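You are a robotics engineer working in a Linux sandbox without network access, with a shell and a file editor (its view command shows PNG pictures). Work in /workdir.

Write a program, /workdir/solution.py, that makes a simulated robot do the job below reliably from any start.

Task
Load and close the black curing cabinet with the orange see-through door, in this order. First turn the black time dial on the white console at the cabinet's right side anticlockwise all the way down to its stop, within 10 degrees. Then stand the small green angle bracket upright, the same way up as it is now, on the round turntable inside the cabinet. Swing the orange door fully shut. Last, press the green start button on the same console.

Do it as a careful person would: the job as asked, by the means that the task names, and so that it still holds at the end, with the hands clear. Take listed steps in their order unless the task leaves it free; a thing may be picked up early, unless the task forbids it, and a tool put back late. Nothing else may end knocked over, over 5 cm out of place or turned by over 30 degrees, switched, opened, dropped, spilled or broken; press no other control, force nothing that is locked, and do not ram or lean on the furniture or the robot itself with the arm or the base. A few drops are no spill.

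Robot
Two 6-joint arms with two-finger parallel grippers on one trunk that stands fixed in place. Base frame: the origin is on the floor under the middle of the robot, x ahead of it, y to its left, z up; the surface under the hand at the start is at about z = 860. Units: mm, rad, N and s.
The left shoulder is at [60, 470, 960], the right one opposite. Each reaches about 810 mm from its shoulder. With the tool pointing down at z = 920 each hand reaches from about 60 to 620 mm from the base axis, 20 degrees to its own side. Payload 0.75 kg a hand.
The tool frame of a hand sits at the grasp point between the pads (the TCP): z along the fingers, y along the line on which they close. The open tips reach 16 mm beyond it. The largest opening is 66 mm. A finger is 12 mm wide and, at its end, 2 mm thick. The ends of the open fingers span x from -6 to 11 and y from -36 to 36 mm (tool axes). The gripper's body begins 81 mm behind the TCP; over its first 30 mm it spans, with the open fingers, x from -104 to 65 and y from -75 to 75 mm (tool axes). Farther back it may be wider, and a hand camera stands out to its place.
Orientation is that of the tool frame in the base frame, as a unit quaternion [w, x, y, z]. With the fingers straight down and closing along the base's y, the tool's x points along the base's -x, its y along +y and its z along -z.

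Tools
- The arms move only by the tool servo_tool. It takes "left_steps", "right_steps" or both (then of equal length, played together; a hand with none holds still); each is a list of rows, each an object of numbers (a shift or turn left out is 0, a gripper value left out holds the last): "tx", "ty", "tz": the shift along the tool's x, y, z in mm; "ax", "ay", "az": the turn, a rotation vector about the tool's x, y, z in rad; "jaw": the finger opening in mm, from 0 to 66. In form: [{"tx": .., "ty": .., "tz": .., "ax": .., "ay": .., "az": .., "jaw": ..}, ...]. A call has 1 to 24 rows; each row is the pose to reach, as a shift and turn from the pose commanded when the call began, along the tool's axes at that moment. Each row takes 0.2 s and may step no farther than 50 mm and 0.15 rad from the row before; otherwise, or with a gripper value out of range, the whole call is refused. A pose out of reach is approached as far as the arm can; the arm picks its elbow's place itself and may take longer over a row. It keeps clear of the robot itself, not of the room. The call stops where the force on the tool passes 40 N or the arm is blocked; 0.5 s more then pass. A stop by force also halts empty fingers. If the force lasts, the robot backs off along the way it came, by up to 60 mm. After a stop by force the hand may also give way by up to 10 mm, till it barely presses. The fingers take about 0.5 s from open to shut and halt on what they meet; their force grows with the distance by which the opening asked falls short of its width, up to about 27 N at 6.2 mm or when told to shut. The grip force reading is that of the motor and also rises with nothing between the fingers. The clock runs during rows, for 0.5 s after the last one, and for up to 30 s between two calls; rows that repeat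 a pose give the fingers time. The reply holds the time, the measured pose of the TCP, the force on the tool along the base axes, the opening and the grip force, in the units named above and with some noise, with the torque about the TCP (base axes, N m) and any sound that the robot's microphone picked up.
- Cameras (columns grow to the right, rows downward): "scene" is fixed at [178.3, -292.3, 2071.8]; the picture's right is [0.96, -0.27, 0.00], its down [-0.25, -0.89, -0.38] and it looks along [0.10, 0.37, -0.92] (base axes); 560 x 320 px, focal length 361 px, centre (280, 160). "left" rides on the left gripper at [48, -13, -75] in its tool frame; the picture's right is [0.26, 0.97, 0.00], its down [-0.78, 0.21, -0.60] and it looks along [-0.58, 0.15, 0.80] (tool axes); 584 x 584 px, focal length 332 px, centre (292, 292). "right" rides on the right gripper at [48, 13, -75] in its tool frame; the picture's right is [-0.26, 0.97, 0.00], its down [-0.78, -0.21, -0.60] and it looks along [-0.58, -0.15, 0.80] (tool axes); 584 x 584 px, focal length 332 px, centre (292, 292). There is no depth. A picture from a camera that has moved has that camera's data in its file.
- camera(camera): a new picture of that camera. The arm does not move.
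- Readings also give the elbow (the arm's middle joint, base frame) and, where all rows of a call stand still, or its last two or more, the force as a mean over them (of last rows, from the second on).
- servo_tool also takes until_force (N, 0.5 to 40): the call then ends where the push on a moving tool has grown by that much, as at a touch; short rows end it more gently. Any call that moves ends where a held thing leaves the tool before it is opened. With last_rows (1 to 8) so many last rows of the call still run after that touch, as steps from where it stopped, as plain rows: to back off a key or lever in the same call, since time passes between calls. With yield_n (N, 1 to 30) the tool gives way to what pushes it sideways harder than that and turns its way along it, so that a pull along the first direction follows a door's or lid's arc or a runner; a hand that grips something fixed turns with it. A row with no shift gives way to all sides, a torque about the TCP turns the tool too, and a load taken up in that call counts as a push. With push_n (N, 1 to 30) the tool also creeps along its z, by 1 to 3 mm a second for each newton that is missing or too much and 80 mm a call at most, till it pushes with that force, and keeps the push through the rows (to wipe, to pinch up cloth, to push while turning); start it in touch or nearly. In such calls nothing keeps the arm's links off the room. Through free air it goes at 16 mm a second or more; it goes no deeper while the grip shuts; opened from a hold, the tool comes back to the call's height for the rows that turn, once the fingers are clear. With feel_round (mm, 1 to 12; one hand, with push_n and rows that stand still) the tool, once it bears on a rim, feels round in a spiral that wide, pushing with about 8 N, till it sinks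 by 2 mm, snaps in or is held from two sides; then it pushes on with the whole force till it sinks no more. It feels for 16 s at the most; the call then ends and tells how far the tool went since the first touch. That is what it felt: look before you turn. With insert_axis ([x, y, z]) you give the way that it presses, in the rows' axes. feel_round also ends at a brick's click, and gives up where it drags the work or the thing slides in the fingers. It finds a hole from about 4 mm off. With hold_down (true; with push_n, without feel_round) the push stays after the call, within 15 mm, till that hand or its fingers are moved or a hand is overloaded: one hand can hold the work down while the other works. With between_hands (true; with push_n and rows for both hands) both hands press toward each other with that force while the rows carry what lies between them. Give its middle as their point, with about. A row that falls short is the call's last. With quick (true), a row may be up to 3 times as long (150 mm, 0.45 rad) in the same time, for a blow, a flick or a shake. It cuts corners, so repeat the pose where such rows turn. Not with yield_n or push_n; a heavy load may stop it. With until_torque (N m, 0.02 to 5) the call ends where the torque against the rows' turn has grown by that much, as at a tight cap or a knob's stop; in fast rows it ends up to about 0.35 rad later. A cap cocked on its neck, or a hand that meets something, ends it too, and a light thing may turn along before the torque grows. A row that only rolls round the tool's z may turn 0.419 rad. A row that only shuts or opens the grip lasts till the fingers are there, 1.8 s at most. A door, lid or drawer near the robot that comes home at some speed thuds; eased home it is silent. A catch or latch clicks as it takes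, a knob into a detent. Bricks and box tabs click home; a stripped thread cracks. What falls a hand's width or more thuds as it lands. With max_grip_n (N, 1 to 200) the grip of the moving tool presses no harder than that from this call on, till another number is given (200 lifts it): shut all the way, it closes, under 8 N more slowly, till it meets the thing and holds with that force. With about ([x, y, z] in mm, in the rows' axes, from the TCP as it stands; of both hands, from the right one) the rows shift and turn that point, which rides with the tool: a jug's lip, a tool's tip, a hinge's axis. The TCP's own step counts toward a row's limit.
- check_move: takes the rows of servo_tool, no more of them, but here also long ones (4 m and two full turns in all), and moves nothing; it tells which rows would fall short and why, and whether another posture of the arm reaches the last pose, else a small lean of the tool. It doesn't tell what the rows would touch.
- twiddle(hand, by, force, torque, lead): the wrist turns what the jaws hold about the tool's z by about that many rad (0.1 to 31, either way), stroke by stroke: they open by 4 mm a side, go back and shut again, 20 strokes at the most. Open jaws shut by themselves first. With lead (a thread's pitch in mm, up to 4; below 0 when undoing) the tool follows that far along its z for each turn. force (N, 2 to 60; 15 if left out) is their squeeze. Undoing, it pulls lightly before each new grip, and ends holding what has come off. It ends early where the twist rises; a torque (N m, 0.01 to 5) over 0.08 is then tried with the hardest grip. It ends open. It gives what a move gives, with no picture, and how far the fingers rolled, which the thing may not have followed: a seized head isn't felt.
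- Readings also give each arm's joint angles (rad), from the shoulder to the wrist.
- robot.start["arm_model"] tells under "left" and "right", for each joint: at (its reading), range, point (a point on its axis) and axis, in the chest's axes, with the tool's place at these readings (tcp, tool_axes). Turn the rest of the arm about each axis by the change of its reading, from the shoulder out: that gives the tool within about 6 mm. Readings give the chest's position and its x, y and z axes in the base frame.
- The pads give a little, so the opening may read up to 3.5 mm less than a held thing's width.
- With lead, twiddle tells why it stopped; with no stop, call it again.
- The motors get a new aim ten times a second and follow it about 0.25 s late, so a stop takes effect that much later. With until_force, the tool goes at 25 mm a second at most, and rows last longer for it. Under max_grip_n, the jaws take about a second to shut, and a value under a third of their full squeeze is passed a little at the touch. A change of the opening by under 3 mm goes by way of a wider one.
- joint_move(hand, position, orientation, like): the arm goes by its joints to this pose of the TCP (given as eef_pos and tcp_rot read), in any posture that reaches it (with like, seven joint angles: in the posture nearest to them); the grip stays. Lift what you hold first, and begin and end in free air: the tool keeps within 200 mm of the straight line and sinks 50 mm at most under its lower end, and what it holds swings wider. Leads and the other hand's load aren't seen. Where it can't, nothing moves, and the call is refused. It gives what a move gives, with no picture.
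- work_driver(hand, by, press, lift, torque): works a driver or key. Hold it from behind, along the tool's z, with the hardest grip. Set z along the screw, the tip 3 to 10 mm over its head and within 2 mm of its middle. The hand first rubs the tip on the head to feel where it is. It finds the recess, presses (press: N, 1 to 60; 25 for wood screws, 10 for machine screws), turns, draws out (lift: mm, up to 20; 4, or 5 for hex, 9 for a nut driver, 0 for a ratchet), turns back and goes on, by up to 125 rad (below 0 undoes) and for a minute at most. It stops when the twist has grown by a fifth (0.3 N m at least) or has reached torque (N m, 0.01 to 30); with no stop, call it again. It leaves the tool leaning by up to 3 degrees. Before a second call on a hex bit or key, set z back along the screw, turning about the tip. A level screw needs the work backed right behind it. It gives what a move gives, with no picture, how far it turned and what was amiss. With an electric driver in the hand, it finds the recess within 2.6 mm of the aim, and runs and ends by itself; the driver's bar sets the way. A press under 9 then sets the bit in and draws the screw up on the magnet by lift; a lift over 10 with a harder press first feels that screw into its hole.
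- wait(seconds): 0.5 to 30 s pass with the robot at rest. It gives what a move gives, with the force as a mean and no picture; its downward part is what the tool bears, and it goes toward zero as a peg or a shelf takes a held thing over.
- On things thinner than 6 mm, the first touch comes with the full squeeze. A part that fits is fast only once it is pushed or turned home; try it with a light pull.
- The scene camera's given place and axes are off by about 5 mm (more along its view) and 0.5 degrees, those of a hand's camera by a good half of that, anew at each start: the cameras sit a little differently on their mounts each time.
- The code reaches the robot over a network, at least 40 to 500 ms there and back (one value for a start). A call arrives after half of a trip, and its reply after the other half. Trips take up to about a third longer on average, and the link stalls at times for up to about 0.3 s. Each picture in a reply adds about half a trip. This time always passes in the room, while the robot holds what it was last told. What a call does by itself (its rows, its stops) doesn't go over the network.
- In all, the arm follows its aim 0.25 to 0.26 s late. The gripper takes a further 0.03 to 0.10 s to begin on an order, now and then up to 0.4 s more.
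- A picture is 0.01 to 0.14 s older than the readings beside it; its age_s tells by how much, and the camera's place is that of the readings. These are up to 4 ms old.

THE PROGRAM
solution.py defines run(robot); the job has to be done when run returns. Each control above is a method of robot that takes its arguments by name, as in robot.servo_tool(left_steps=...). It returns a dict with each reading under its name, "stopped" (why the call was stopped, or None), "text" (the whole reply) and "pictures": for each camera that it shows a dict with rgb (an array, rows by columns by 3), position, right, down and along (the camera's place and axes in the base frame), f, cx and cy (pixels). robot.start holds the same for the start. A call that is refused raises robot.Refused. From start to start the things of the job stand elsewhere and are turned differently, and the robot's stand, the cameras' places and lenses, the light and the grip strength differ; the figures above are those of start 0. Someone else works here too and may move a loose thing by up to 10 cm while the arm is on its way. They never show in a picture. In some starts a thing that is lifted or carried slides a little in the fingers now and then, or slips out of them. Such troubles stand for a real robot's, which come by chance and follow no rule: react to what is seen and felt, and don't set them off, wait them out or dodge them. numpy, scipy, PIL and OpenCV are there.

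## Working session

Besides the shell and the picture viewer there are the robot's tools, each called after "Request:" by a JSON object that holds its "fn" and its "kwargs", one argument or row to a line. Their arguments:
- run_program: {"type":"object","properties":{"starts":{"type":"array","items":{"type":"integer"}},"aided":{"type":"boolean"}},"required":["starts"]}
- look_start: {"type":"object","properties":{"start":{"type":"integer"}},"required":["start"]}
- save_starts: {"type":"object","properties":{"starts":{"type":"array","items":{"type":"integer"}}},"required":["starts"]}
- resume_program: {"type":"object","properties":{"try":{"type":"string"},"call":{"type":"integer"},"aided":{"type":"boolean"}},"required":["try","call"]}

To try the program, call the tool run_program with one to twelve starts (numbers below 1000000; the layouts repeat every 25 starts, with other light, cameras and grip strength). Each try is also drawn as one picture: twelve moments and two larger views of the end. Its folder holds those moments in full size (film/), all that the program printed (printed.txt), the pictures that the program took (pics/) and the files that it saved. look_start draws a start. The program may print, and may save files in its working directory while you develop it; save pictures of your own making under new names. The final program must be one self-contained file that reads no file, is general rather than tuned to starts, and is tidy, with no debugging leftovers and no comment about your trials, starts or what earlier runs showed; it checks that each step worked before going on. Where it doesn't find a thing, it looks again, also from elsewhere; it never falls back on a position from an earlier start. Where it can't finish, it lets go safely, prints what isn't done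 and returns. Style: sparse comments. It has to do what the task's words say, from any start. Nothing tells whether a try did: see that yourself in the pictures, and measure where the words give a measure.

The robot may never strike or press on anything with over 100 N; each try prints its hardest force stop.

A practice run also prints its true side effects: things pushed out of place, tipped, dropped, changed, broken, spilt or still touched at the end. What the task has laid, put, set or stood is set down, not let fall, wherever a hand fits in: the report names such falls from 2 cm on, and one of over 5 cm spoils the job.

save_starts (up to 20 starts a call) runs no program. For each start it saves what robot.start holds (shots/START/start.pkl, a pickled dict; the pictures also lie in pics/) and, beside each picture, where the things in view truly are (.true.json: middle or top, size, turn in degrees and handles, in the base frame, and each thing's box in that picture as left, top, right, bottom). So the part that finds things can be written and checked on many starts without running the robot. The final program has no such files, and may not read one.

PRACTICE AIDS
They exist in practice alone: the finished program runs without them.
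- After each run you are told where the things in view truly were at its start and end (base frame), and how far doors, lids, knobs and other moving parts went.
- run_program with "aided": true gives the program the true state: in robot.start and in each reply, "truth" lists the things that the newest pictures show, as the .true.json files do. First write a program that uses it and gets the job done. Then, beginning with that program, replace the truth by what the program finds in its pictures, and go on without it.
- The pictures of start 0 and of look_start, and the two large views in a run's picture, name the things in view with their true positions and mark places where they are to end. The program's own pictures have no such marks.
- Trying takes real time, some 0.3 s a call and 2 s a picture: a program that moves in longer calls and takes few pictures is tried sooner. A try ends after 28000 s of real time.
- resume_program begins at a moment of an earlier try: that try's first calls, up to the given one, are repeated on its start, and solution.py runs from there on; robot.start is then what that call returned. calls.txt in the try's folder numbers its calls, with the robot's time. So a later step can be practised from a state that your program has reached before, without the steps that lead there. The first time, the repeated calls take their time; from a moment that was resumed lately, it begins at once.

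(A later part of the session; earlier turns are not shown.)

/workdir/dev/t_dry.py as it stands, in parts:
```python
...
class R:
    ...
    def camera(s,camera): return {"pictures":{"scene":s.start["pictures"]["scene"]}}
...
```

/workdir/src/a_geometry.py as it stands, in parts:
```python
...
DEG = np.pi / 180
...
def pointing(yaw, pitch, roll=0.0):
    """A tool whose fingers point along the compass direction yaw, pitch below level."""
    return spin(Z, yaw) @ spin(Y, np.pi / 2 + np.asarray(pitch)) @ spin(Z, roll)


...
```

Request:
{"fn": "run_program", "kwargs": {
  "starts": [700,702,703,705,706,707,708,709,712,713,714,722]
}}

```text
start 700: the program ran to its end; ended at 312 s after 217 calls; force stops 0; side effects: none; picture: runs/030_start700/film.png
truly, at the start (base frame, mm): curing cabinet time dial middle [534.0, 40.0, 925.0], turned to 100.0 degrees (shut 0.0, open 100.0); resin bracket middle [455.0, -194.0, 878.0], turned -143.0 degrees; curing cabinet turntable plate top [630.0, 260.0, 882.0], turned -90.0 degrees; curing cabinet door middle [386.0, 396.0, 991.0], turned to 100.0 degrees (shut 0.0, open 105.0); curing cabinet start button middle [538.0, -27.0, 921.0], slid to -0.0 (shut 0.0, open 3.0); silicone mould middle [400.0, -640.0, 879.0], turned -85.0 degrees; silicone mould middle [400.0, -530.0, 879.0], turned -90.0 degrees; vacuum chamber pump switch middle [513.0, -525.0, 925.0], turned to -0.0 degrees (shut 0.0, open 44.0); resin bracket middle [395.0, 353.0, 878.0], turned -95.0 degrees; motor mount middle [395.0, -870.0, 870.0], turned -94.0 degrees; vacuum chamber vent dial middle [555.0, -433.0, 931.0], turned to 90.0 degrees (shut 0.0, open 90.0); curing cabinet power switch middle [536.0, 107.0, 931.0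], turned to 44.0 degrees (shut 0.0, open 44.0); insert press ram middle [570.0, -935.0, 1027.0], slid to 0.0 (shut 0.0, open 46.0); resin bracket middle [395.0, 533.0, 878.0], turned -88.0 degrees; motor mount middle [395.0, -960.0, 870.0], turned -88.0 degrees; curing cabinet turntable middle [630.0, 260.0, 878.0], turned to 0.0 degrees (shut 0.0, open 360.0)
truly, at the end (base frame, mm): curing cabinet time dial middle [534.0, 40.0, 925.0], turned to -0.0 degrees (shut 0.0, open 100.0); curing cabinet door middle [509.0, 256.0, 991.0], turned to -0.0 degrees (shut 0.0, open 105.0); curing cabinet start button middle [538.0, -27.0, 921.0], slid to -0.0 (shut 0.0, open 3.0); resin bracket middle [395.0, 533.0, 878.0], turned -88.0 degrees; silicone mould middle [400.0, -530.0, 879.0], turned -90.0 degrees; resin bracket middle [402.0, 352.0, 878.0], turned -93.0 degrees; vacuum chamber pump switch middle [513.0, -525.0, 925.0], turned to -0.0 degrees (shut 0.0, open 44.0); silicone mould middle [400.0, -640.0, 879.0], turned -85.0 degrees; filament dryer start button middle [544.0, 533.0, 917.0], slid to -0.0 (shut 0.0, open 3.0); vacuum chamber vent dial middle [555.0, -433.0, 931.0], turned to 90.0 degrees (shut 0.0, open 90.0); filament dryer heat dial middle [541.0, 600.0, 921.0], turned to -0.0 degrees (shut 0.0, open 100.0)
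truly, parts that move: curing cabinet time dial turns from 0 (shut) to 100 (open) degrees: 100 at the start, -0 to 100 on the way, -0 at the end; curing cabinet door turns from 0 (shut) to 105 (open) degrees: 100 at the start, -0 to 100 on the way, -0 at the end; curing cabinet start button slides from 0 (shut) to 3 (open) mm: -0 at the start, -0 to 1.9 on the way, -0 at the end; vacuum chamber pump switch turns from 0 (shut) to 44 (open) degrees: -0 at the start, -0 to -0 on the way, -0 at the end; vacuum chamber vent dial turns from 0 (shut) to 90 (open) degrees: 90 at the start, 90 to 90 on the way, 90 at the end; curing cabinet power switch turns from 0 (shut) to 44 (open) degrees: 44 at the start, 44 to 44 on the way, 44 at the end; insert press ram slides from 0 (shut) to 46 (open) mm: 0 at the start, 0 to 0 on the way, 0 at the end; curing cabinet turntable turns from 0 (shut) to 360 (open) degrees: 0 at the start, 0 to 2.3 on the way, 1.2 at the end
Trying again: the bracket sits badly in the fingers.

start 702: the program ran to its end; ended at 182 s after 115 calls; force stops 0; side effects: none; picture: runs/030_start702/film.png
truly, at the start (base frame, mm): curing cabinet time dial middle [484.0, -310.0, 925.0], turned to 100.0 degrees (shut 0.0, open 100.0); resin bracket middle [288.0, -285.0, 878.0], turned 157.0 degrees; curing cabinet door middle [336.0, 46.0, 991.0], turned to 100.0 degrees (shut 0.0, open 105.0); curing cabinet start button middle [488.0, -377.0, 921.0], slid to -0.0 (shut 0.0, open 3.0); filament spool middle [355.0, 570.0, 885.0], turned -90.0 degrees; filament dryer lid middle [577.0, 465.0, 951.0], turned to -0.0 degrees (shut 0.0, open 92.0); curing cabinet power switch middle [486.0, -243.0, 931.0], turned to 44.0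 degrees (shut 0.0, open 44.0); resin bracket middle [446.0, 300.0, 878.0], turned -88.0 degrees
truly, at the end (base frame, mm): curing cabinet time dial middle [484.0, -310.0, 925.0], turned to -0.0 degrees (shut 0.0, open 100.0); curing cabinet door middle [459.0, -94.0, 991.0], turned to -0.0 degrees (shut 0.0, open 105.0); curing cabinet start button middle [488.0, -377.0, 921.0], slid to -0.0 (shut 0.0, open 3.0); filament spool middle [355.0, 570.0, 885.0], turned -90.0 degrees; filament dryer lid middle [577.0, 465.0, 951.0], turned to -0.0 degrees (shut 0.0, open 92.0); resin bracket middle [446.0, 300.0, 878.0], turned -88.0 degrees
truly, parts that move: curing cabinet time dial turns from 0 (shut) to 100 (open) degrees: 100 at the start, -0 to 100 on the way, -0 at the end; curing cabinet door turns from 0 (shut) to 105 (open) degrees: 100 at the start, -0 to 100 on the way, -0 at the end; curing cabinet start button slides from 0 (shut) to 3 (open) mm: -0 at the start, -0 to 2.5 on the way, -0 at the end; filament dryer lid turns from 0 (shut) to 92 (open) degrees: -0 at the start, -0 to -0 on the way, -0 at the end; curing cabinet power switch turns from 0 (shut) to 44 (open) degrees: 44 at the start, 44 to 44 on the way, 44 at the end; curing cabinet turntable turns from 0 (shut) to 360 (open) degrees: 0 at the start, -0.3 to 0.6 on the way, -0.2 at the end; vacuum chamber lid turns from 0 (shut) to 92 (open) degrees: -0 at the start, -0 to -0 on the way, -0 at the end; vacuum chamber vent dial turns from 0 (shut) to 90 (open) degrees: 90 at the start, 90 to 90 on the way, 90 at the end

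start 703: the program ran to its end; ended at 245 s after 126 calls; force stops 0; side effects: none; picture: runs/030_start703/film.png
truly, at the start (base frame, mm): curing cabinet time dial middle [484.0, -10.0, 925.0], turned to 100.0 degrees (shut 0.0, open 100.0); resin bracket middle [351.0, 1.0, 878.0], turned 42.0 degrees; curing cabinet turntable plate top [580.0, 210.0, 882.0], turned -90.0 degrees; curing cabinet door middle [336.0, 346.0, 991.0], turned to 100.0 degrees (shut 0.0, open 105.0); curing cabinet start button middle [488.0, -77.0, 921.0], slid to -0.0 (shut 0.0, open 3.0); silicone mould middle [350.0, -690.0, 879.0], turned -85.0 degrees; silicone mould middle [350.0, -580.0, 879.0], turned -90.0 degrees; insert press lever middle [505.0, -923.0, 1118.0], turned to -0.0 degrees (shut 0.0, open 72.0); motor mount middle [345.0, -920.0, 870.0], turned -94.0 degrees; vacuum chamber lid middle [571.0, -370.0, 977.0], turned to -0.0 degrees (shut 0.0, open 92.0); curing cabinet turntable middle [580.0, 210.0, 878.0], turned to 0.0 degrees (shut 0.0, open 360.0); resin bracket middle [345.0, 527.0, 878.0], turned -95.0 degrees; vacuum chamber cord middle [756.0, -583.0, 871.0]
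truly, at the end (base frame, mm): curing cabinet time dial middle [484.0, -10.0, 925.0], turned to -0.0 degrees (shut 0.0, open 100.0); curing cabinet door middle [459.0, 206.0, 991.0], turned to -0.0 degrees (shut 0.0, open 105.0); curing cabinet start button middle [488.0, -77.0, 921.0], slid to -0.0 (shut 0.0, open 3.0); resin bracket middle [345.0, 527.0, 878.0], turned -95.0 degrees; silicone mould middle [350.0, -580.0, 879.0], turned -90.0 degrees; vacuum chamber pump switch middle [463.0, -575.0, 925.0], turned to -0.0 degrees (shut 0.0, open 44.0); filament dryer start button middle [494.0, 483.0, 917.0], slid to -0.0 (shut 0.0, open 3.0); filament dryer heat dial middle [491.0, 550.0, 921.0], turned to -0.0 degrees (shut 0.0, open 100.0); vacuum chamber vent dial middle [505.0, -483.0, 931.0], turned to 90.0 degrees (shut 0.0, open 90.0); silicone mould middle [350.0, -690.0, 879.0], turned -85.0 degrees; vacuum chamber lid middle [571.0, -370.0, 977.0], turned to -0.0 degrees (shut 0.0, open 92.0); resin bracket middle [345.0, 707.0, 878.0], turned -88.0 degrees
truly, parts that move: curing cabinet time dial turns from 0 (shut) to 100 (open) degrees: 100 at the start, -0 to 100 on the way, -0 at the end; curing cabinet door turns from 0 (shut) to 105 (open) degrees: 100 at the start, -0 to 100 on the way, -0 at the end; curing cabinet start button slides from 0 (shut) to 3 (open) mm: -0 at the start, -0 to 2.4 on the way, -0 at the end; insert press lever turns from 0 (shut) to 72 (open) degrees: -0 at the start, -0 to -0 on the way, -0 at the end; vacuum chamber lid turns from 0 (shut) to 92 (open) degrees: -0 at the start, -0 to -0 on the way, -0 at the end; curing cabinet turntable turns from 0 (shut) to 360 (open) degrees: 0 at the start, -4.3 to 148.7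 on the way, 148.7 at the end; curing cabinet power switch turns from 0 (shut) to 44 (open) degrees: 44 at the start, 44 to 44 on the way, 44 at the end; print bench motor mount drawer slides from 0 (shut) to 328 (open) mm: 0 at the start, 0 to 0 on the way, 0 at the end

start 705: the program ran to its end; ended at 172 s after 120 calls; force stops 0; side effects: none; picture: runs/030_start705/film.png
truly, at the start (base frame, mm): curing cabinet time dial middle [484.0, -210.0, 925.0], turned to 100.0 degrees (shut 0.0, open 100.0); resin bracket middle [371.0, -26.0, 878.0], turned 15.0 degrees; curing cabinet turntable plate top [580.0, 10.0, 882.0], turned -90.0 degrees; curing cabinet door middle [336.0, 146.0, 991.0], turned to 100.0 degrees (shut 0.0, open 105.0); curing cabinet start button middle [488.0, -277.0, 921.0], slid to -0.0 (shut 0.0, open 3.0); silicone mould middle [350.0, -780.0, 879.0], turned -90.0 degrees; vacuum chamber pump switch middle [463.0, -775.0, 925.0], turned to -0.0 degrees (shut 0.0, open 44.0); silicone mould middle [350.0, -890.0, 879.0], turned -85.0 degrees; vacuum chamber vent dial middle [505.0, -683.0, 931.0], turned to 90.0 degrees (shut 0.0, open 90.0); filament dryer start button middle [494.0, 283.0, 917.0], slid to -0.0 (shut 0.0, open 3.0); resin bracket middle [345.0, 355.0, 878.0], turned -95.0 degrees; vacuum chamber lid middle [571.0, -570.0, 977.0], turned to -0.0 degrees (shut 0.0, open 92.0); filament dryer heat dial middle [491.0, 350.0, 921.0], turned to -0.0 degrees (shut 0.0, open 100.0); curing cabinet turntable middle [580.0, 10.0, 878.0], turned to 0.0 degrees (shut 0.0, open 360.0); insert press lever middle [505.0, -1123.0, 1118.0], turned to -0.0 degrees (shut 0.0, open 72.0); motor mount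 middle [345.0, -1120.0, 870.0], turned -94.0 degrees
truly, at the end (base frame, mm): curing cabinet time dial middle [484.0, -210.0, 925.0], turned to -0.0 degrees (shut 0.0, open 100.0); resin bracket middle [597.0, -16.0, 900.0], turned -106.0 degrees; curing cabinet turntable plate top [580.0, 10.0, 882.0], turned 62.0 degrees; curing cabinet door middle [459.0, 6.0, 991.0], turned to -0.0 degrees (shut 0.0, open 105.0); curing cabinet start button middle [488.0, -277.0, 921.0], slid to -0.0 (shut 0.0, open 3.0); resin bracket middle [345.0, 535.0, 878.0], turned -88.0 degrees; resin bracket middle [345.0, 355.0, 878.0], turned -95.0 degrees; filament dryer heat dial middle [491.0, 350.0, 921.0], turned to -0.0 degrees (shut 0.0, open 100.0); filament spool middle [355.0, 670.0, 885.0], turned -90.0 degrees; vacuum chamber lid middle [571.0, -570.0, 977.0], turned to -0.0 degrees (shut 0.0, open 92.0); filament dryer start button middle [494.0, 283.0, 917.0], slid to -0.0 (shut 0.0, open 3.0); filament dryer lid middle [577.0, 565.0, 951.0], turned to -0.0 degrees (shut 0.0, open 92.0); vacuum chamber vent dial middle [505.0, -683.0, 931.0], turned to 90.0 degrees (shut 0.0, open 90.0)
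truly, parts that move: curing cabinet time dial turns from 0 (shut) to 100 (open) degrees: 100 at the start, -0 to 100 on the way, -0 at the end; curing cabinet door turns from 0 (shut) to 105 (open) degrees: 100 at the start, -0 to 100 on the way, -0 at the end; curing cabinet start button slides from 0 (shut) to 3 (open) mm: -0 at the start, -0 to 2.5 on the way, -0 at the end; vacuum chamber pump switch turns from 0 (shut) to 44 (open) degrees: -0 at the start, -0 to -0 on the way, -0 at the end; vacuum chamber vent dial turns from 0 (shut) to 90 (open) degrees: 90 at the start, 90 to 90 on the way, 90 at the end; filament dryer start button slides from 0 (shut) to 3 (open) mm: -0 at the start, -0 to -0 on the way, -0 at the end; vacuum chamber lid turns from 0 (shut) to 92 (open) degrees: -0 at the start, -0 to -0 on the way, -0 at the end; filament dryer heat dial turns from 0 (shut) to 100 (open) degrees: -0 at the start, -0 to -0 on the way, -0 at the end

start 706: the program ran to its end; ended at 150 s after 98 calls; force stops 1, the hardest at 40 N; side effects: none; picture: runs/030_start706/film.png
truly, at the start (base frame, mm): curing cabinet time dial middle [584.0, -360.0, 925.0], turned to 100.0 degrees (shut 0.0, open 100.0); resin bracket middle [507.0, -515.0, 878.0], turned -120.0 degrees; curing cabinet door middle [436.0, -4.0, 991.0], turned to 100.0 degrees (shut 0.0, open 105.0); curing cabinet start button middle [588.0, -427.0, 921.0], slid to -0.0 (shut 0.0, open 3.0); filament spool middle [455.0, 520.0, 885.0], turned -90.0 degrees; filament dryer lid middle [677.0, 415.0, 951.0], turned to -0.0 degrees (shut 0.0, open 92.0); resin bracket middle [445.0, 209.0, 878.0], turned -88.0 degrees; curing cabinet power switch middle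 [586.0, -293.0, 931.0], turned to 44.0 degrees (shut 0.0, open 44.0); filament dryer heat dial middle [591.0, 200.0, 921.0], turned to -0.0 degrees (shut 0.0, open 100.0); filament printer power switch middle [547.0, 793.0, 926.0], turned to -0.0 degrees (shut 0.0, open 44.0)
truly, at the end (base frame, mm): curing cabinet time dial middle [584.0, -360.0, 925.0], turned to -0.0 degrees (shut 0.0, open 100.0); curing cabinet door middle [559.0, -144.0, 991.0], turned to -0.0 degrees (shut 0.0, open 105.0); curing cabinet start button middle [588.0, -427.0, 921.0], slid to -0.0 (shut 0.0, open 3.0); filament spool middle [455.0, 520.0, 885.0], turned -90.0 degrees
truly, parts that move: curing cabinet time dial turns from 0 (shut) to 100 (open) degrees: 100 at the start, -0 to 100 on the way, -0 at the end; curing cabinet door turns from 0 (shut) to 105 (open) degrees: 100 at the start, -0 to 100 on the way, -0 at the end; curing cabinet start button slides from 0 (shut) to 3 (open) mm: -0 at the start, -0 to 1.8 on the way, -0 at the end; filament dryer lid turns from 0 (shut) to 92 (open) degrees: -0 at the start, -0 to -0 on the way, -0 at the end; curing cabinet power switch turns from 0 (shut) to 44 (open) degrees: 44 at the start, 44 to 44 on the way, 44 at the end; filament dryer heat dial turns from 0 (shut) to 100 (open) degrees: -0 at the start, -0 to -0 on the way, -0 at the end; filament printer power switch turns from 0 (shut) to 44 (open) degrees: -0 at the start, -0 to -0 on the way, -0 at the end; vacuum chamber lid turns from 0 (shut) to 92 (open) degrees: -0 at the start, -0 to -0 on the way, -0 at the end
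Trying again: the right arm stopped in row 18 (right hand): the force on the tool passed its limit at 40 N (the readings are from after the stop); the commanded pose is now the measured one.

start 707: the program ran to its end; ended at 207 s after 114 calls; force stops 0; side effects: none; picture: runs/030_start707/film.png
truly, at the start (base frame, mm): curing cabinet time dial middle [484.0, -10.0, 925.0], turned to 100.0 degrees (shut 0.0, open 100.0); resin bracket middle [311.0, -47.0, 878.0], turned -97.0 degrees; curing cabinet turntable plate top [580.0, 210.0, 882.0], turned -90.0 degrees; curing cabinet door middle [336.0, 346.0, 991.0], turned to 100.0 degrees (shut 0.0, open 105.0); curing cabinet start button middle [488.0, -77.0, 921.0], slid to -0.0 (shut 0.0, open 3.0); filament dryer start button middle [494.0, 483.0, 917.0], slid to -0.0 (shut 0.0, open 3.0); curing cabinet turntable middle [580.0, 210.0, 878.0], turned to 0.0 degrees (shut 0.0, open 360.0); filament dryer heat dial middle [491.0, 550.0, 921.0], turned to -0.0 degrees (shut 0.0, open 100.0); vacuum chamber lid middle [571.0, -370.0, 977.0], turned to -0.0 degrees (shut 0.0, open 92.0); filament dryer power switch middle [484.0, 617.0, 920.0], turned to -0.0 degrees (shut 0.0, open 44.0)
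truly, at the end (base frame, mm): curing cabinet time dial middle [484.0, -10.0, 925.0], turned to -0.0 degrees (shut 0.0, open 100.0); curing cabinet door middle [459.0, 206.0, 991.0], turned to -0.0 degrees (shut 0.0, open 105.0); curing cabinet start button middle [488.0, -77.0, 921.0], slid to -0.0 (shut 0.0, open 3.0); resin bracket middle [345.0, 470.0, 878.0], turned -95.0 degrees; silicone mould middle [350.0, -580.0, 879.0], turned -90.0 degrees; vacuum chamber pump switch middle [463.0, -575.0, 925.0], turned to -0.0 degrees (shut 0.0, open 44.0); vacuum chamber vent dial middle [505.0, -483.0, 931.0], turned to 90.0 degrees (shut 0.0, open 90.0); filament dryer start button middle [494.0, 483.0, 917.0], slid to -0.0 (shut 0.0, open 3.0); filament dryer heat dial middle [491.0, 550.0, 921.0], turned to -0.0 degrees (shut 0.0, open 100.0); resin bracket middle [345.0, 650.0, 878.0], turned -88.0 degrees; filament dryer power switch middle [484.0, 617.0, 920.0], turned to -0.0 degrees (shut 0.0, open 44.0); vacuum chamber lid middle [571.0, -370.0, 977.0], turned to -0.0 degrees (shut 0.0, open 92.0); silicone mould middle [350.0, -690.0, 879.0], turned -85.0 degrees
truly, parts that move: curing cabinet time dial turns from 0 (shut) to 100 (open) degrees: 100 at the start, -0 to 100 on the way, -0 at the end; curing cabinet door turns from 0 (shut) to 105 (open) degrees: 100 at the start, -0 to 100 on the way, -0 at the end; curing cabinet start button slides from 0 (shut) to 3 (open) mm: -0 at the start, -0 to 2 on the way, -0 at the end; filament dryer start button slides from 0 (shut) to 3 (open) mm: -0 at the start, -0 to -0 on the way, -0 at the end; curing cabinet turntable turns from 0 (shut) to 360 (open) degrees: 0 at the start, -1.4 to 151.5 on the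 way, 151.5 at the end; filament dryer heat dial turns from 0 (shut) to 100 (open) degrees: -0 at the start, -0 to -0 on the way, -0 at the end; vacuum chamber lid turns from 0 (shut) to 92 (open) degrees: -0 at the start, -0 to -0 on the way, -0 at the end; filament dryer power switch turns from 0 (shut) to 44 (open) degrees: -0 at the start, -0 to -0 on the way, -0 at the end

start 708: the program ran to its end; ended at 142 s after 97 calls; force stops 0; side effects: none; picture: runs/030_start708/film.png
truly, at the start (base frame, mm): curing cabinet time dial middle [484.0, -310.0, 925.0], turned to 100.0 degrees (shut 0.0, open 100.0); resin bracket middle [339.0, -149.0, 878.0], turned -69.0 degrees; curing cabinet door middle [336.0, 46.0, 991.0], turned to 100.0 degrees (shut 0.0, open 105.0); curing cabinet start button middle [488.0, -377.0, 921.0], slid to -0.0 (shut 0.0, open 3.0); resin bracket middle [345.0, 408.0, 878.0], turned -88.0 degrees; filament spool middle [355.0, 570.0, 885.0], turned -90.0 degrees; filament dryer lid middle [577.0, 465.0, 951.0], turned to -0.0 degrees (shut 0.0, open 92.0); filament dryer heat dial middle [491.0, 250.0, 921.0], turned to -0.0 degrees (shut 0.0, open 100.0); resin bracket middle [345.0, 228.0, 878.0], turned -95.0 degrees; vacuum chamber lid middle [571.0, -670.0, 977.0], turned to -0.0 degrees (shut 0.0, open 92.0); filament dryer start button middle [494.0, 183.0, 917.0], slid to -0.0 (shut 0.0, open 3.0); vacuum chamber vent dial middle [505.0, -783.0, 931.0], turned to 90.0 degrees (shut 0.0, open 90.0)
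truly, at the end (base frame, mm): curing cabinet time dial middle [484.0, -310.0, 925.0], turned to -0.0 degrees (shut 0.0, open 100.0); curing cabinet door middle [459.0, -94.0, 991.0], turned to -0.0 degrees (shut 0.0, open 105.0); curing cabinet start button middle [488.0, -377.0, 921.0], slid to -0.0 (shut 0.0, open 3.0); filament spool middle [355.0, 570.0, 885.0], turned -90.0 degrees; resin bracket middle [345.0, 408.0, 878.0], turned -88.0 degrees; filament dryer lid middle [577.0, 465.0, 951.0], turned to -0.0 degrees (shut 0.0, open 92.0); resin bracket middle [345.0, 228.0, 878.0], turned -95.0 degrees; filament dryer heat dial middle [491.0, 250.0, 921.0], turned to -0.0 degrees (shut 0.0, open 100.0); vacuum chamber lid middle [571.0, -670.0, 977.0], turned to -0.0 degrees (shut 0.0, open 92.0)
truly, parts that move: curing cabinet time dial turns from 0 (shut) to 100 (open) degrees: 100 at the start, -0 to 100 on the way, -0 at the end; curing cabinet door turns from 0 (shut) to 105 (open) degrees: 100 at the start, -0 to 100 on the way, -0 at the end; curing cabinet start button slides from 0 (shut) to 3 (open) mm: -0 at the start, -0 to 2 on the way, -0 at the end; filament dryer lid turns from 0 (shut) to 92 (open) degrees: -0 at the start, -0 to -0 on the way, -0 at the end; filament dryer heat dial turns from 0 (shut) to 100 (open) degrees: -0 at the start, -0 to -0 on the way, -0 at the end; vacuum chamber lid turns from 0 (shut) to 92 (open) degrees: -0 at the start, -0 to -0 on the way, -0 at the end; filament dryer start button slides from 0 (shut) to 3 (open) mm: -0 at the start, -0 to -0 on the way, -0 at the end; vacuum chamber vent dial turns from 0 (shut) to 90 (open) degrees: 90 at the start, 90 to 90 on the way, 90 at the end

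start 709: the program ran to its end; ended at 202 s after 114 calls; force stops 0; side effects: none; picture: runs/030_start709/film.png
truly, at the start (base frame, mm): curing cabinet time dial middle [584.0, -310.0, 925.0], turned to 100.0 degrees (shut 0.0, open 100.0); resin bracket middle [497.0, -268.0, 878.0], turned 109.0 degrees; curing cabinet door middle [436.0, 46.0, 991.0], turned to 100.0 degrees (shut 0.0, open 105.0); curing cabinet start button middle [588.0, -377.0, 921.0], slid to -0.0 (shut 0.0, open 3.0); filament spool middle [455.0, 570.0, 885.0], turned -90.0 degrees; resin bracket middle [445.0, 372.0, 878.0], turned -88.0 degrees; filament dryer power switch middle [584.0, 317.0, 920.0], turned to -0.0 degrees (shut 0.0, open 44.0); filament dryer lid middle [677.0, 465.0, 951.0], turned to -0.0 degrees (shut 0.0, open 92.0); filament printer stop button middle [557.0, 717.0, 927.0], slid to -0.0 (shut 0.0, open 3.0); filament dryer heat dial middle [591.0, 250.0, 921.0], turned to -0.0 degrees (shut 0.0, open 100.0); resin bracket middle [445.0, 192.0, 878.0], turned -95.0 degrees; vacuum chamber lid middle [671.0, -670.0, 977.0], turned to -0.0 degrees (shut 0.0, open 92.0); filament dryer start button middle [594.0, 183.0, 917.0], slid to -0.0 (shut 0.0, open 3.0)
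truly, at the end (base frame, mm): curing cabinet time dial middle [584.0, -310.0, 925.0], turned to -0.0 degrees (shut 0.0, open 100.0); curing cabinet door middle [559.0, -94.0, 991.0], turned to -0.0 degrees (shut 0.0, open 105.0); curing cabinet start button middle [588.0, -377.0, 921.0], slid to -0.0 (shut 0.0, open 3.0); filament spool middle [455.0, 570.0, 885.0], turned -90.0 degrees; resin bracket middle [445.0, 372.0, 878.0], turned -88.0 degrees
truly, parts that move: curing cabinet time dial turns from 0 (shut) to 100 (open) degrees: 100 at the start, -0 to 100 on the way, -0 at the end; curing cabinet door turns from 0 (shut) to 105 (open) degrees: 100 at the start, -0 to 100 on the way, -0 at the end; curing cabinet start button slides from 0 (shut) to 3 (open) mm: -0 at the start, -0 to 2.8 on the way, -0 at the end; filament dryer power switch turns from 0 (shut) to 44 (open) degrees: -0 at the start, -0 to -0 on the way, -0 at the end; filament dryer lid turns from 0 (shut) to 92 (open) degrees: -0 at the start, -0 to -0 on the way, -0 at the end; filament printer stop button slides from 0 (shut) to 3 (open) mm: -0 at the start, -0 to -0 on the way, -0 at the end; filament dryer heat dial turns from 0 (shut) to 100 (open) degrees: -0 at the start, -0 to -0 on the way, -0 at the end; vacuum chamber lid turns from 0 (shut) to 92 (open) degrees: -0 at the start, -0 to -0 on the way, -0 at the end

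start 712: the program ran to its end; ended at 154 s after 96 calls; force stops 0; side effects: none; picture: runs/030_start712/film.png
truly, at the start (base frame, mm): curing cabinet time dial middle [584.0, -310.0, 925.0], turned to 100.0 degrees (shut 0.0, open 100.0); resin bracket middle [494.0, -313.0, 878.0], turned 17.0 degrees; curing cabinet door middle [436.0, 46.0, 991.0], turned to 100.0 degrees (shut 0.0, open 105.0); curing cabinet start button middle [588.0, -377.0, 921.0], slid to -0.0 (shut 0.0, open 3.0); filament spool middle [455.0, 570.0, 885.0], turned -90.0 degrees; resin bracket middle [445.0, 350.0, 878.0], turned -88.0 degrees; curing cabinet power switch middle [586.0, -243.0, 931.0], turned to 44.0 degrees (shut 0.0, open 44.0); filament printer stop button middle [557.0, 717.0, 927.0], slid to -0.0 (shut 0.0, open 3.0); filament dryer lid middle [677.0, 465.0, 951.0], turned to -0.0 degrees (shut 0.0, open 92.0); filament dryer heat dial middle [591.0, 250.0, 921.0], turned to -0.0 degrees (shut 0.0, open 100.0); resin bracket middle [445.0, 170.0, 878.0], turned -95.0 degrees
truly, at the end (base frame, mm): curing cabinet time dial middle [584.0, -310.0, 925.0], turned to -0.0 degrees (shut 0.0, open 100.0); curing cabinet door middle [559.0, -94.0, 991.0], turned to -0.0 degrees (shut 0.0, open 105.0); curing cabinet start button middle [588.0, -377.0, 921.0], slid to -0.0 (shut 0.0, open 3.0); filament spool middle [455.0, 570.0, 885.0], turned -90.0 degrees; resin bracket middle [445.0, 350.0, 878.0], turned -88.0 degrees
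truly, parts that move: curing cabinet time dial turns from 0 (shut) to 100 (open) degrees: 100 at the start, -0 to 100 on the way, -0 at the end; curing cabinet door turns from 0 (shut) to 105 (open) degrees: 100 at the start, -0 to 100 on the way, -0 at the end; curing cabinet start button slides from 0 (shut) to 3 (open) mm: -0 at the start, -0 to 2.8 on the way, -0 at the end; curing cabinet power switch turns from 0 (shut) to 44 (open) degrees: 44 at the start, 44 to 44 on the way, 44 at the end; filament printer stop button slides from 0 (shut) to 3 (open) mm: -0 at the start, -0 to -0 on the way, -0 at the end; filament dryer lid turns from 0 (shut) to 92 (open) degrees: -0 at the start, -0 to -0 on the way, -0 at the end; filament dryer heat dial turns from 0 (shut) to 100 (open) degrees: -0 at the start, -0 to -0 on the way, -0 at the end; curing cabinet turntable turns from 0 (shut) to 360 (open) degrees: 0 at the start, -0.1 to 152.9 on the way, 152.9 at the end

start 713: the program ran to its end; ended at 174 s after 96 calls; force stops 0; side effects: none; picture: runs/030_start713/film.png
truly, at the start (base frame, mm): curing cabinet time dial middle [484.0, -210.0, 925.0], turned to 100.0 degrees (shut 0.0, open 100.0); resin bracket middle [397.0, -375.0, 878.0], turned -13.0 degrees; curing cabinet turntable plate top [580.0, 10.0, 882.0], turned -90.0 degrees; curing cabinet door middle [336.0, 146.0, 991.0], turned to 100.0 degrees (shut 0.0, open 105.0); curing cabinet start button middle [488.0, -277.0, 921.0], slid to -0.0 (shut 0.0, open 3.0); resin bracket middle [345.0, 175.0, 878.0], turned -95.0 degrees; curing cabinet power switch middle [486.0, -143.0, 931.0], turned to 44.0 degrees (shut 0.0, open 44.0); curing cabinet turntable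 middle [580.0, 10.0, 878.0], turned to 0.0 degrees (shut 0.0, open 360.0); vacuum chamber lid middle [571.0, -570.0, 977.0], turned to -0.0 degrees (shut 0.0, open 92.0)
truly, at the end (base frame, mm): curing cabinet time dial middle [484.0, -210.0, 925.0], turned to -0.0 degrees (shut 0.0, open 100.0); curing cabinet turntable plate top [580.0, 10.0, 882.0], turned 61.0 degrees; curing cabinet door middle [459.0, 6.0, 991.0], turned to -0.0 degrees (shut 0.0, open 105.0); curing cabinet start button middle [488.0, -277.0, 921.0], slid to -0.0 (shut 0.0, open 3.0); resin bracket middle [345.0, 355.0, 878.0], turned -88.0 degrees; filament dryer heat dial middle [491.0, 350.0, 921.0], turned to -0.0 degrees (shut 0.0, open 100.0); filament spool middle [355.0, 670.0, 885.0], turned -90.0 degrees; vacuum chamber lid middle [571.0, -570.0, 977.0], turned to -0.0 degrees (shut 0.0, open 92.0); filament dryer lid middle [577.0, 565.0, 951.0], turned to -0.0 degrees (shut 0.0, open 92.0); vacuum chamber vent dial middle [505.0, -683.0, 931.0], turned to 90.0 degrees (shut 0.0, open 90.0)
truly, parts that move: curing cabinet time dial turns from 0 (shut) to 100 (open) degrees: 100 at the start, -0 to 100 on the way, -0 at the end; curing cabinet door turns from 0 (shut) to 105 (open) degrees: 100 at the start, -0 to 100 on the way, -0 at the end; curing cabinet start button slides from 0 (shut) to 3 (open) mm: -0 at the start, -0 to 2 on the way, -0 at the end; curing cabinet power switch turns from 0 (shut) to 44 (open) degrees: 44 at the start, 44 to 44 on the way, 44 at the end; curing cabinet turntable turns from 0 (shut) to 360 (open) degrees: 0 at the start, -2.1 to 150.9 on the way, 150.9 at the end; vacuum chamber lid turns from 0 (shut) to 92 (open) degrees: -0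 at the start, -0 to -0 on the way, -0 at the end; filament dryer lid turns from 0 (shut) to 92 (open) degrees: -0 at the start, -0 to -0 on the way, -0 at the end; filament dryer start button slides from 0 (shut) to 3 (open) mm: -0 at the start, -0 to -0 on the way, -0 at the end

start 714: the program ran to its end; ended at 198 s after 117 calls; force stops 0; side effects: none; picture: runs/030_start714/film.png
truly, at the start (base frame, mm): curing cabinet time dial middle [584.0, -310.0, 925.0], turned to 100.0 degrees (shut 0.0, open 100.0); resin bracket middle [424.0, -155.0, 878.0], turned 138.0 degrees; curing cabinet door middle [436.0, 46.0, 991.0], turned to 100.0 degrees (shut 0.0, open 105.0); curing cabinet start button middle [588.0, -377.0, 921.0], slid to -0.0 (shut 0.0, open 3.0); filament spool middle [455.0, 570.0, 885.0], turned -90.0 degrees; resin bracket middle [445.0, 375.0, 878.0], turned -88.0 degrees; filament dryer power switch middle [584.0, 317.0, 920.0], turned to -0.0 degrees (shut 0.0, open 44.0); filament dryer lid middle [677.0, 465.0, 951.0], turned to -0.0 degrees (shut 0.0, open 92.0); silicone mould middle [450.0, -880.0, 879.0], turned -90.0 degrees; filament dryer heat dial middle [591.0, 250.0, 921.0], turned to -0.0 degrees (shut 0.0, open 100.0); resin bracket middle [445.0, 195.0, 878.0], turned -95.0 degrees; silicone mould middle [450.0, -990.0, 879.0], turned -85.0 degrees; vacuum chamber pump switch middle [563.0, -875.0, 925.0], turned to -0.0 degrees (shut 0.0, open 44.0); vacuum chamber vent dial middle [605.0, -783.0, 931.0], turned to 90.0 degrees (shut 0.0, open 90.0)
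truly, at the end (base frame, mm): curing cabinet time dial middle [584.0, -310.0, 925.0], turned to -0.0 degrees (shut 0.0, open 100.0); curing cabinet door middle [559.0, -94.0, 991.0], turned to -0.0 degrees (shut 0.0, open 105.0); curing cabinet start button middle [588.0, -377.0, 921.0], slid to -0.0 (shut 0.0, open 3.0); filament spool middle [455.0, 570.0, 885.0], turned -90.0 degrees; resin bracket middle [445.0, 375.0, 878.0], turned -88.0 degrees
truly, parts that move: curing cabinet time dial turns from 0 (shut) to 100 (open) degrees: 100 at the start, -0 to 100 on the way, -0 at the end; curing cabinet door turns from 0 (shut) to 105 (open) degrees: 100 at the start, -0 to 100 on the way, -0 at the end; curing cabinet start button slides from 0 (shut) to 3 (open) mm: -0 at the start, -0 to 2.2 on the way, -0 at the end; filament dryer power switch turns from 0 (shut) to 44 (open) degrees: -0 at the start, -0 to -0 on the way, -0 at the end; filament dryer lid turns from 0 (shut) to 92 (open) degrees: -0 at the start, -0 to -0 on the way, -0 at the end; filament dryer heat dial turns from 0 (shut) to 100 (open) degrees: -0 at the start, -0 to -0 on the way, -0 at the end; vacuum chamber pump switch turns from 0 (shut) to 44 (open) degrees: -0 at the start, -0 to -0 on the way, -0 at the end; vacuum chamber vent dial turns from 0 (shut) to 90 (open) degrees: 90 at the start, 90 to 90 on the way, 90 at the end

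start 722: the program ran to its end; ended at 163 s after 116 calls; force stops 0; side effects: none; picture: runs/030_start722/film.png
truly, at the start (base frame, mm): curing cabinet time dial middle [484.0, -210.0, 925.0], turned to 100.0 degrees (shut 0.0, open 100.0); resin bracket middle [380.0, -206.0, 878.0], turned -58.0 degrees; curing cabinet turntable plate top [580.0, 10.0, 882.0], turned -90.0 degrees; curing cabinet door middle [336.0, 146.0, 991.0], turned to 100.0 degrees (shut 0.0, open 105.0); curing cabinet start button middle [488.0, -277.0, 921.0], slid to -0.0 (shut 0.0, open 3.0); filament dryer power switch middle [484.0, 417.0, 920.0], turned to -0.0 degrees (shut 0.0, open 44.0); resin bracket middle [345.0, 501.0, 878.0], turned -88.0 degrees; filament dryer heat dial middle [491.0, 350.0, 921.0], turned to -0.0 degrees (shut 0.0, open 100.0); filament dryer lid middle [577.0, 565.0, 951.0], turned to -0.0 degrees (shut 0.0, open 92.0); resin bracket middle [345.0, 321.0, 878.0], turned -95.0 degrees; filament dryer start button middle [494.0, 283.0, 917.0], slid to -0.0 (shut 0.0, open 3.0); filament spool middle [355.0, 670.0, 885.0], turned -90.0 degrees; vacuum chamber lid middle [571.0, -570.0, 977.0], turned to -0.0 degrees (shut 0.0, open 92.0); curing cabinet turntable middle [580.0, 10.0, 878.0], turned to 0.0 degrees (shut 0.0, open 360.0)
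truly, at the end (base frame, mm): curing cabinet time dial middle [484.0, -210.0, 925.0], turned to -0.0 degrees (shut 0.0, open 100.0); curing cabinet door middle [459.0, 6.0, 991.0], turned to -0.0 degrees (shut 0.0, open 105.0); curing cabinet start button middle [488.0, -277.0, 921.0], slid to -0.0 (shut 0.0, open 3.0); resin bracket middle [345.0, 501.0, 878.0], turned -88.0 degrees; filament dryer power switch middle [484.0, 417.0, 920.0], turned to -0.0 degrees (shut 0.0, open 44.0); resin bracket middle [345.0, 321.0, 878.0], turned -95.0 degrees; filament dryer heat dial middle [491.0, 350.0, 921.0], turned to -0.0 degrees (shut 0.0, open 100.0); filament spool middle [355.0, 670.0, 885.0], turned -90.0 degrees; vacuum chamber lid middle [571.0, -570.0, 977.0], turned to -0.0 degrees (shut 0.0, open 92.0); filament dryer start button middle [494.0, 283.0, 917.0], slid to -0.0 (shut 0.0, open 3.0); filament dryer lid middle [577.0, 565.0, 951.0], turned to -0.0 degrees (shut 0.0, open 92.0); vacuum chamber vent dial middle [505.0, -683.0, 931.0], turned to 90.0 degrees (shut 0.0, open 90.0)
truly, parts that move: curing cabinet time dial turns from 0 (shut) to 100 (open) degrees: 100 at the start, -0 to 100 on the way, -0 at the end; curing cabinet door turns from 0 (shut) to 105 (open) degrees: 100 at the start, -0 to 100 on the way, -0 at the end; curing cabinet start button slides from 0 (shut) to 3 (open) mm: -0 at the start, -0 to 2.2 on the way, -0 at the end; filament dryer power switch turns from 0 (shut) to 44 (open) degrees: -0 at the start, -0 to -0 on the way, -0 at the end; filament dryer heat dial turns from 0 (shut) to 100 (open) degrees: -0 at the start, -0 to -0 on the way, -0 at the end; filament dryer lid turns from 0 (shut) to 92 (open) degrees: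 -0 at the start, -0 to -0 on the way, -0 at the end; filament dryer start button slides from 0 (shut) to 3 (open) mm: -0 at the start, -0 to -0 on the way, -0 at the end; vacuum chamber lid turns from 0 (shut) to 92 (open) degrees: -0 at the start, -0 to -0 on the way, -0 at the end
```

```bash
cd /workdir && python dev/endsheet.py 030
```

```text
(no output)
```

View /tmp/end_030.png

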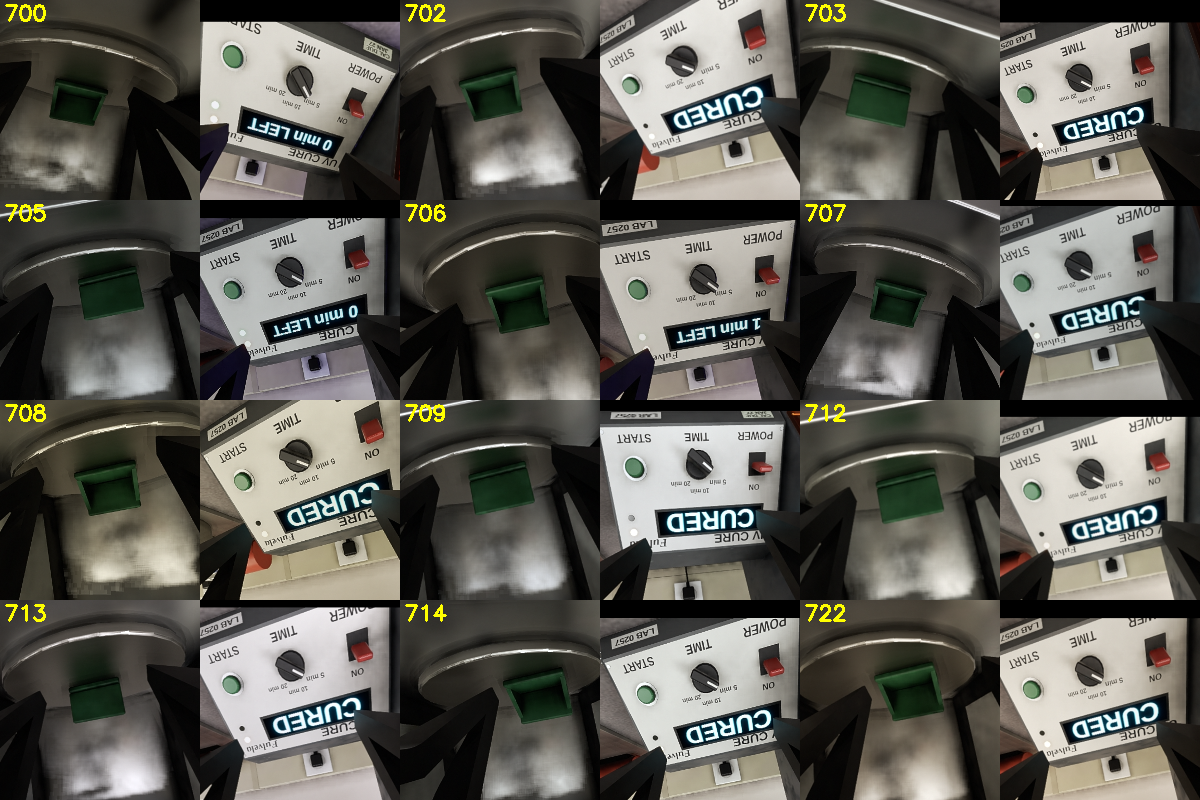

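View /workdir/runs/030_start700/film.png

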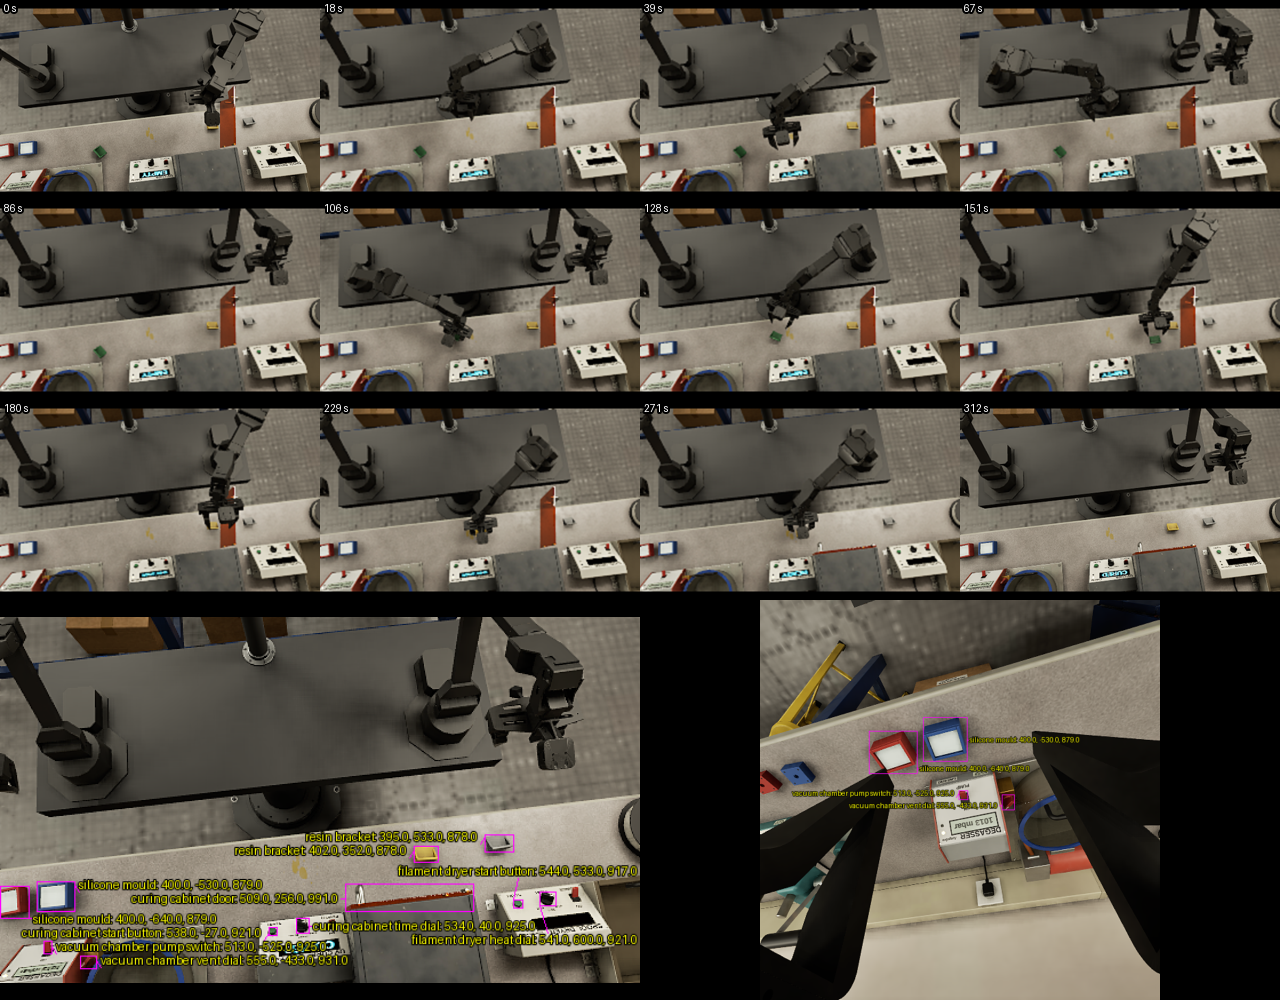

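View /workdir/runs/030_start702/film.png

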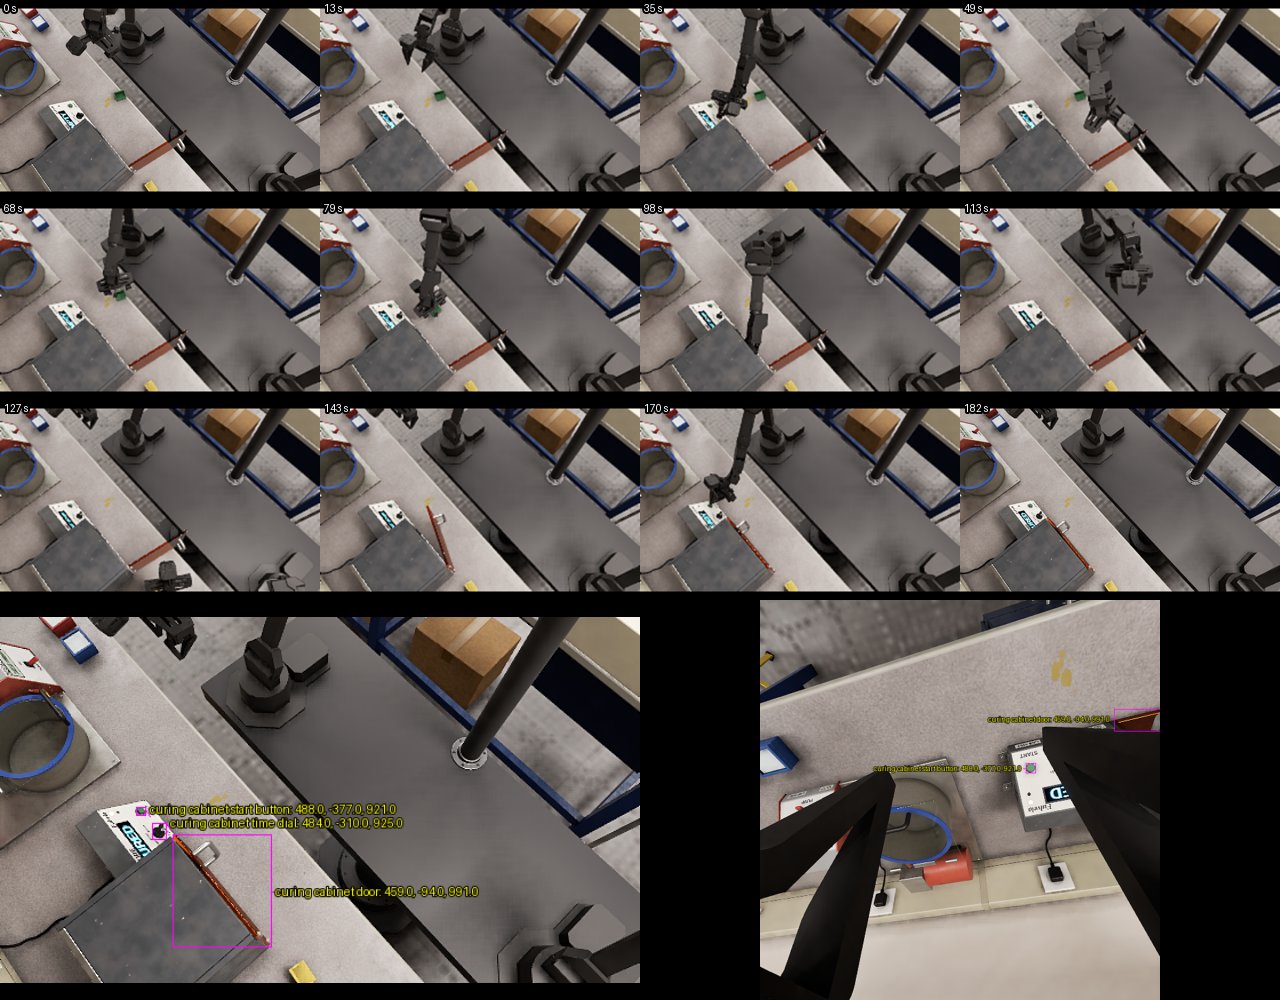

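```bash
cd /workdir && tail -3 runs/030_start702/calls.txt runs/030_start700/calls.txt 2>/dev/null || (tail -n 3 runs/030_start702/calls.txt; tail -n 3 runs/030_start700/calls.txt); cat src/a_geometry.py src/b_vision.py src/c_arm.py src/d_cell.py > solution.py; cat >> solution.py <<'E'


def run(robot):
    start = robot.start
    right_side = start["clock"] < 250
    side, dial = ("right", (484, -310)) if right_side else ("left", (534, 40))
    plate = np.array([dial[0] + 96, dial[1] + 220, 900.0])
    shoulder = np.array([60, -470 if right_side else 470, 960])
    yaw = np.arctan2(plate[1] - shoulder[1], plate[0] - shoulder[0]) * 0.5
    tool = pointing(yaw, 58 * DEG)
    tool[:3, 3] = plate + (-250 * np.cos(yaw), -250 * np.sin(yaw), 130)
    turn = np.roll(Rotation.from_matrix(tool[:3, :3]).as_quat(), 1)
    robot.joint_move(hand=side, position=tool[:3, 3].tolist(), orientation=turn.tolist())
    for thing in robot.camera(camera=side).get("truth", []):
        print(thing)
E
```

```text
113 177.9 s servo_tool
114 178.0 s camera
115 181.6 s servo_tool
215 306.6 s servo_tool
216 306.7 s camera
217 312.1 s servo_tool
```

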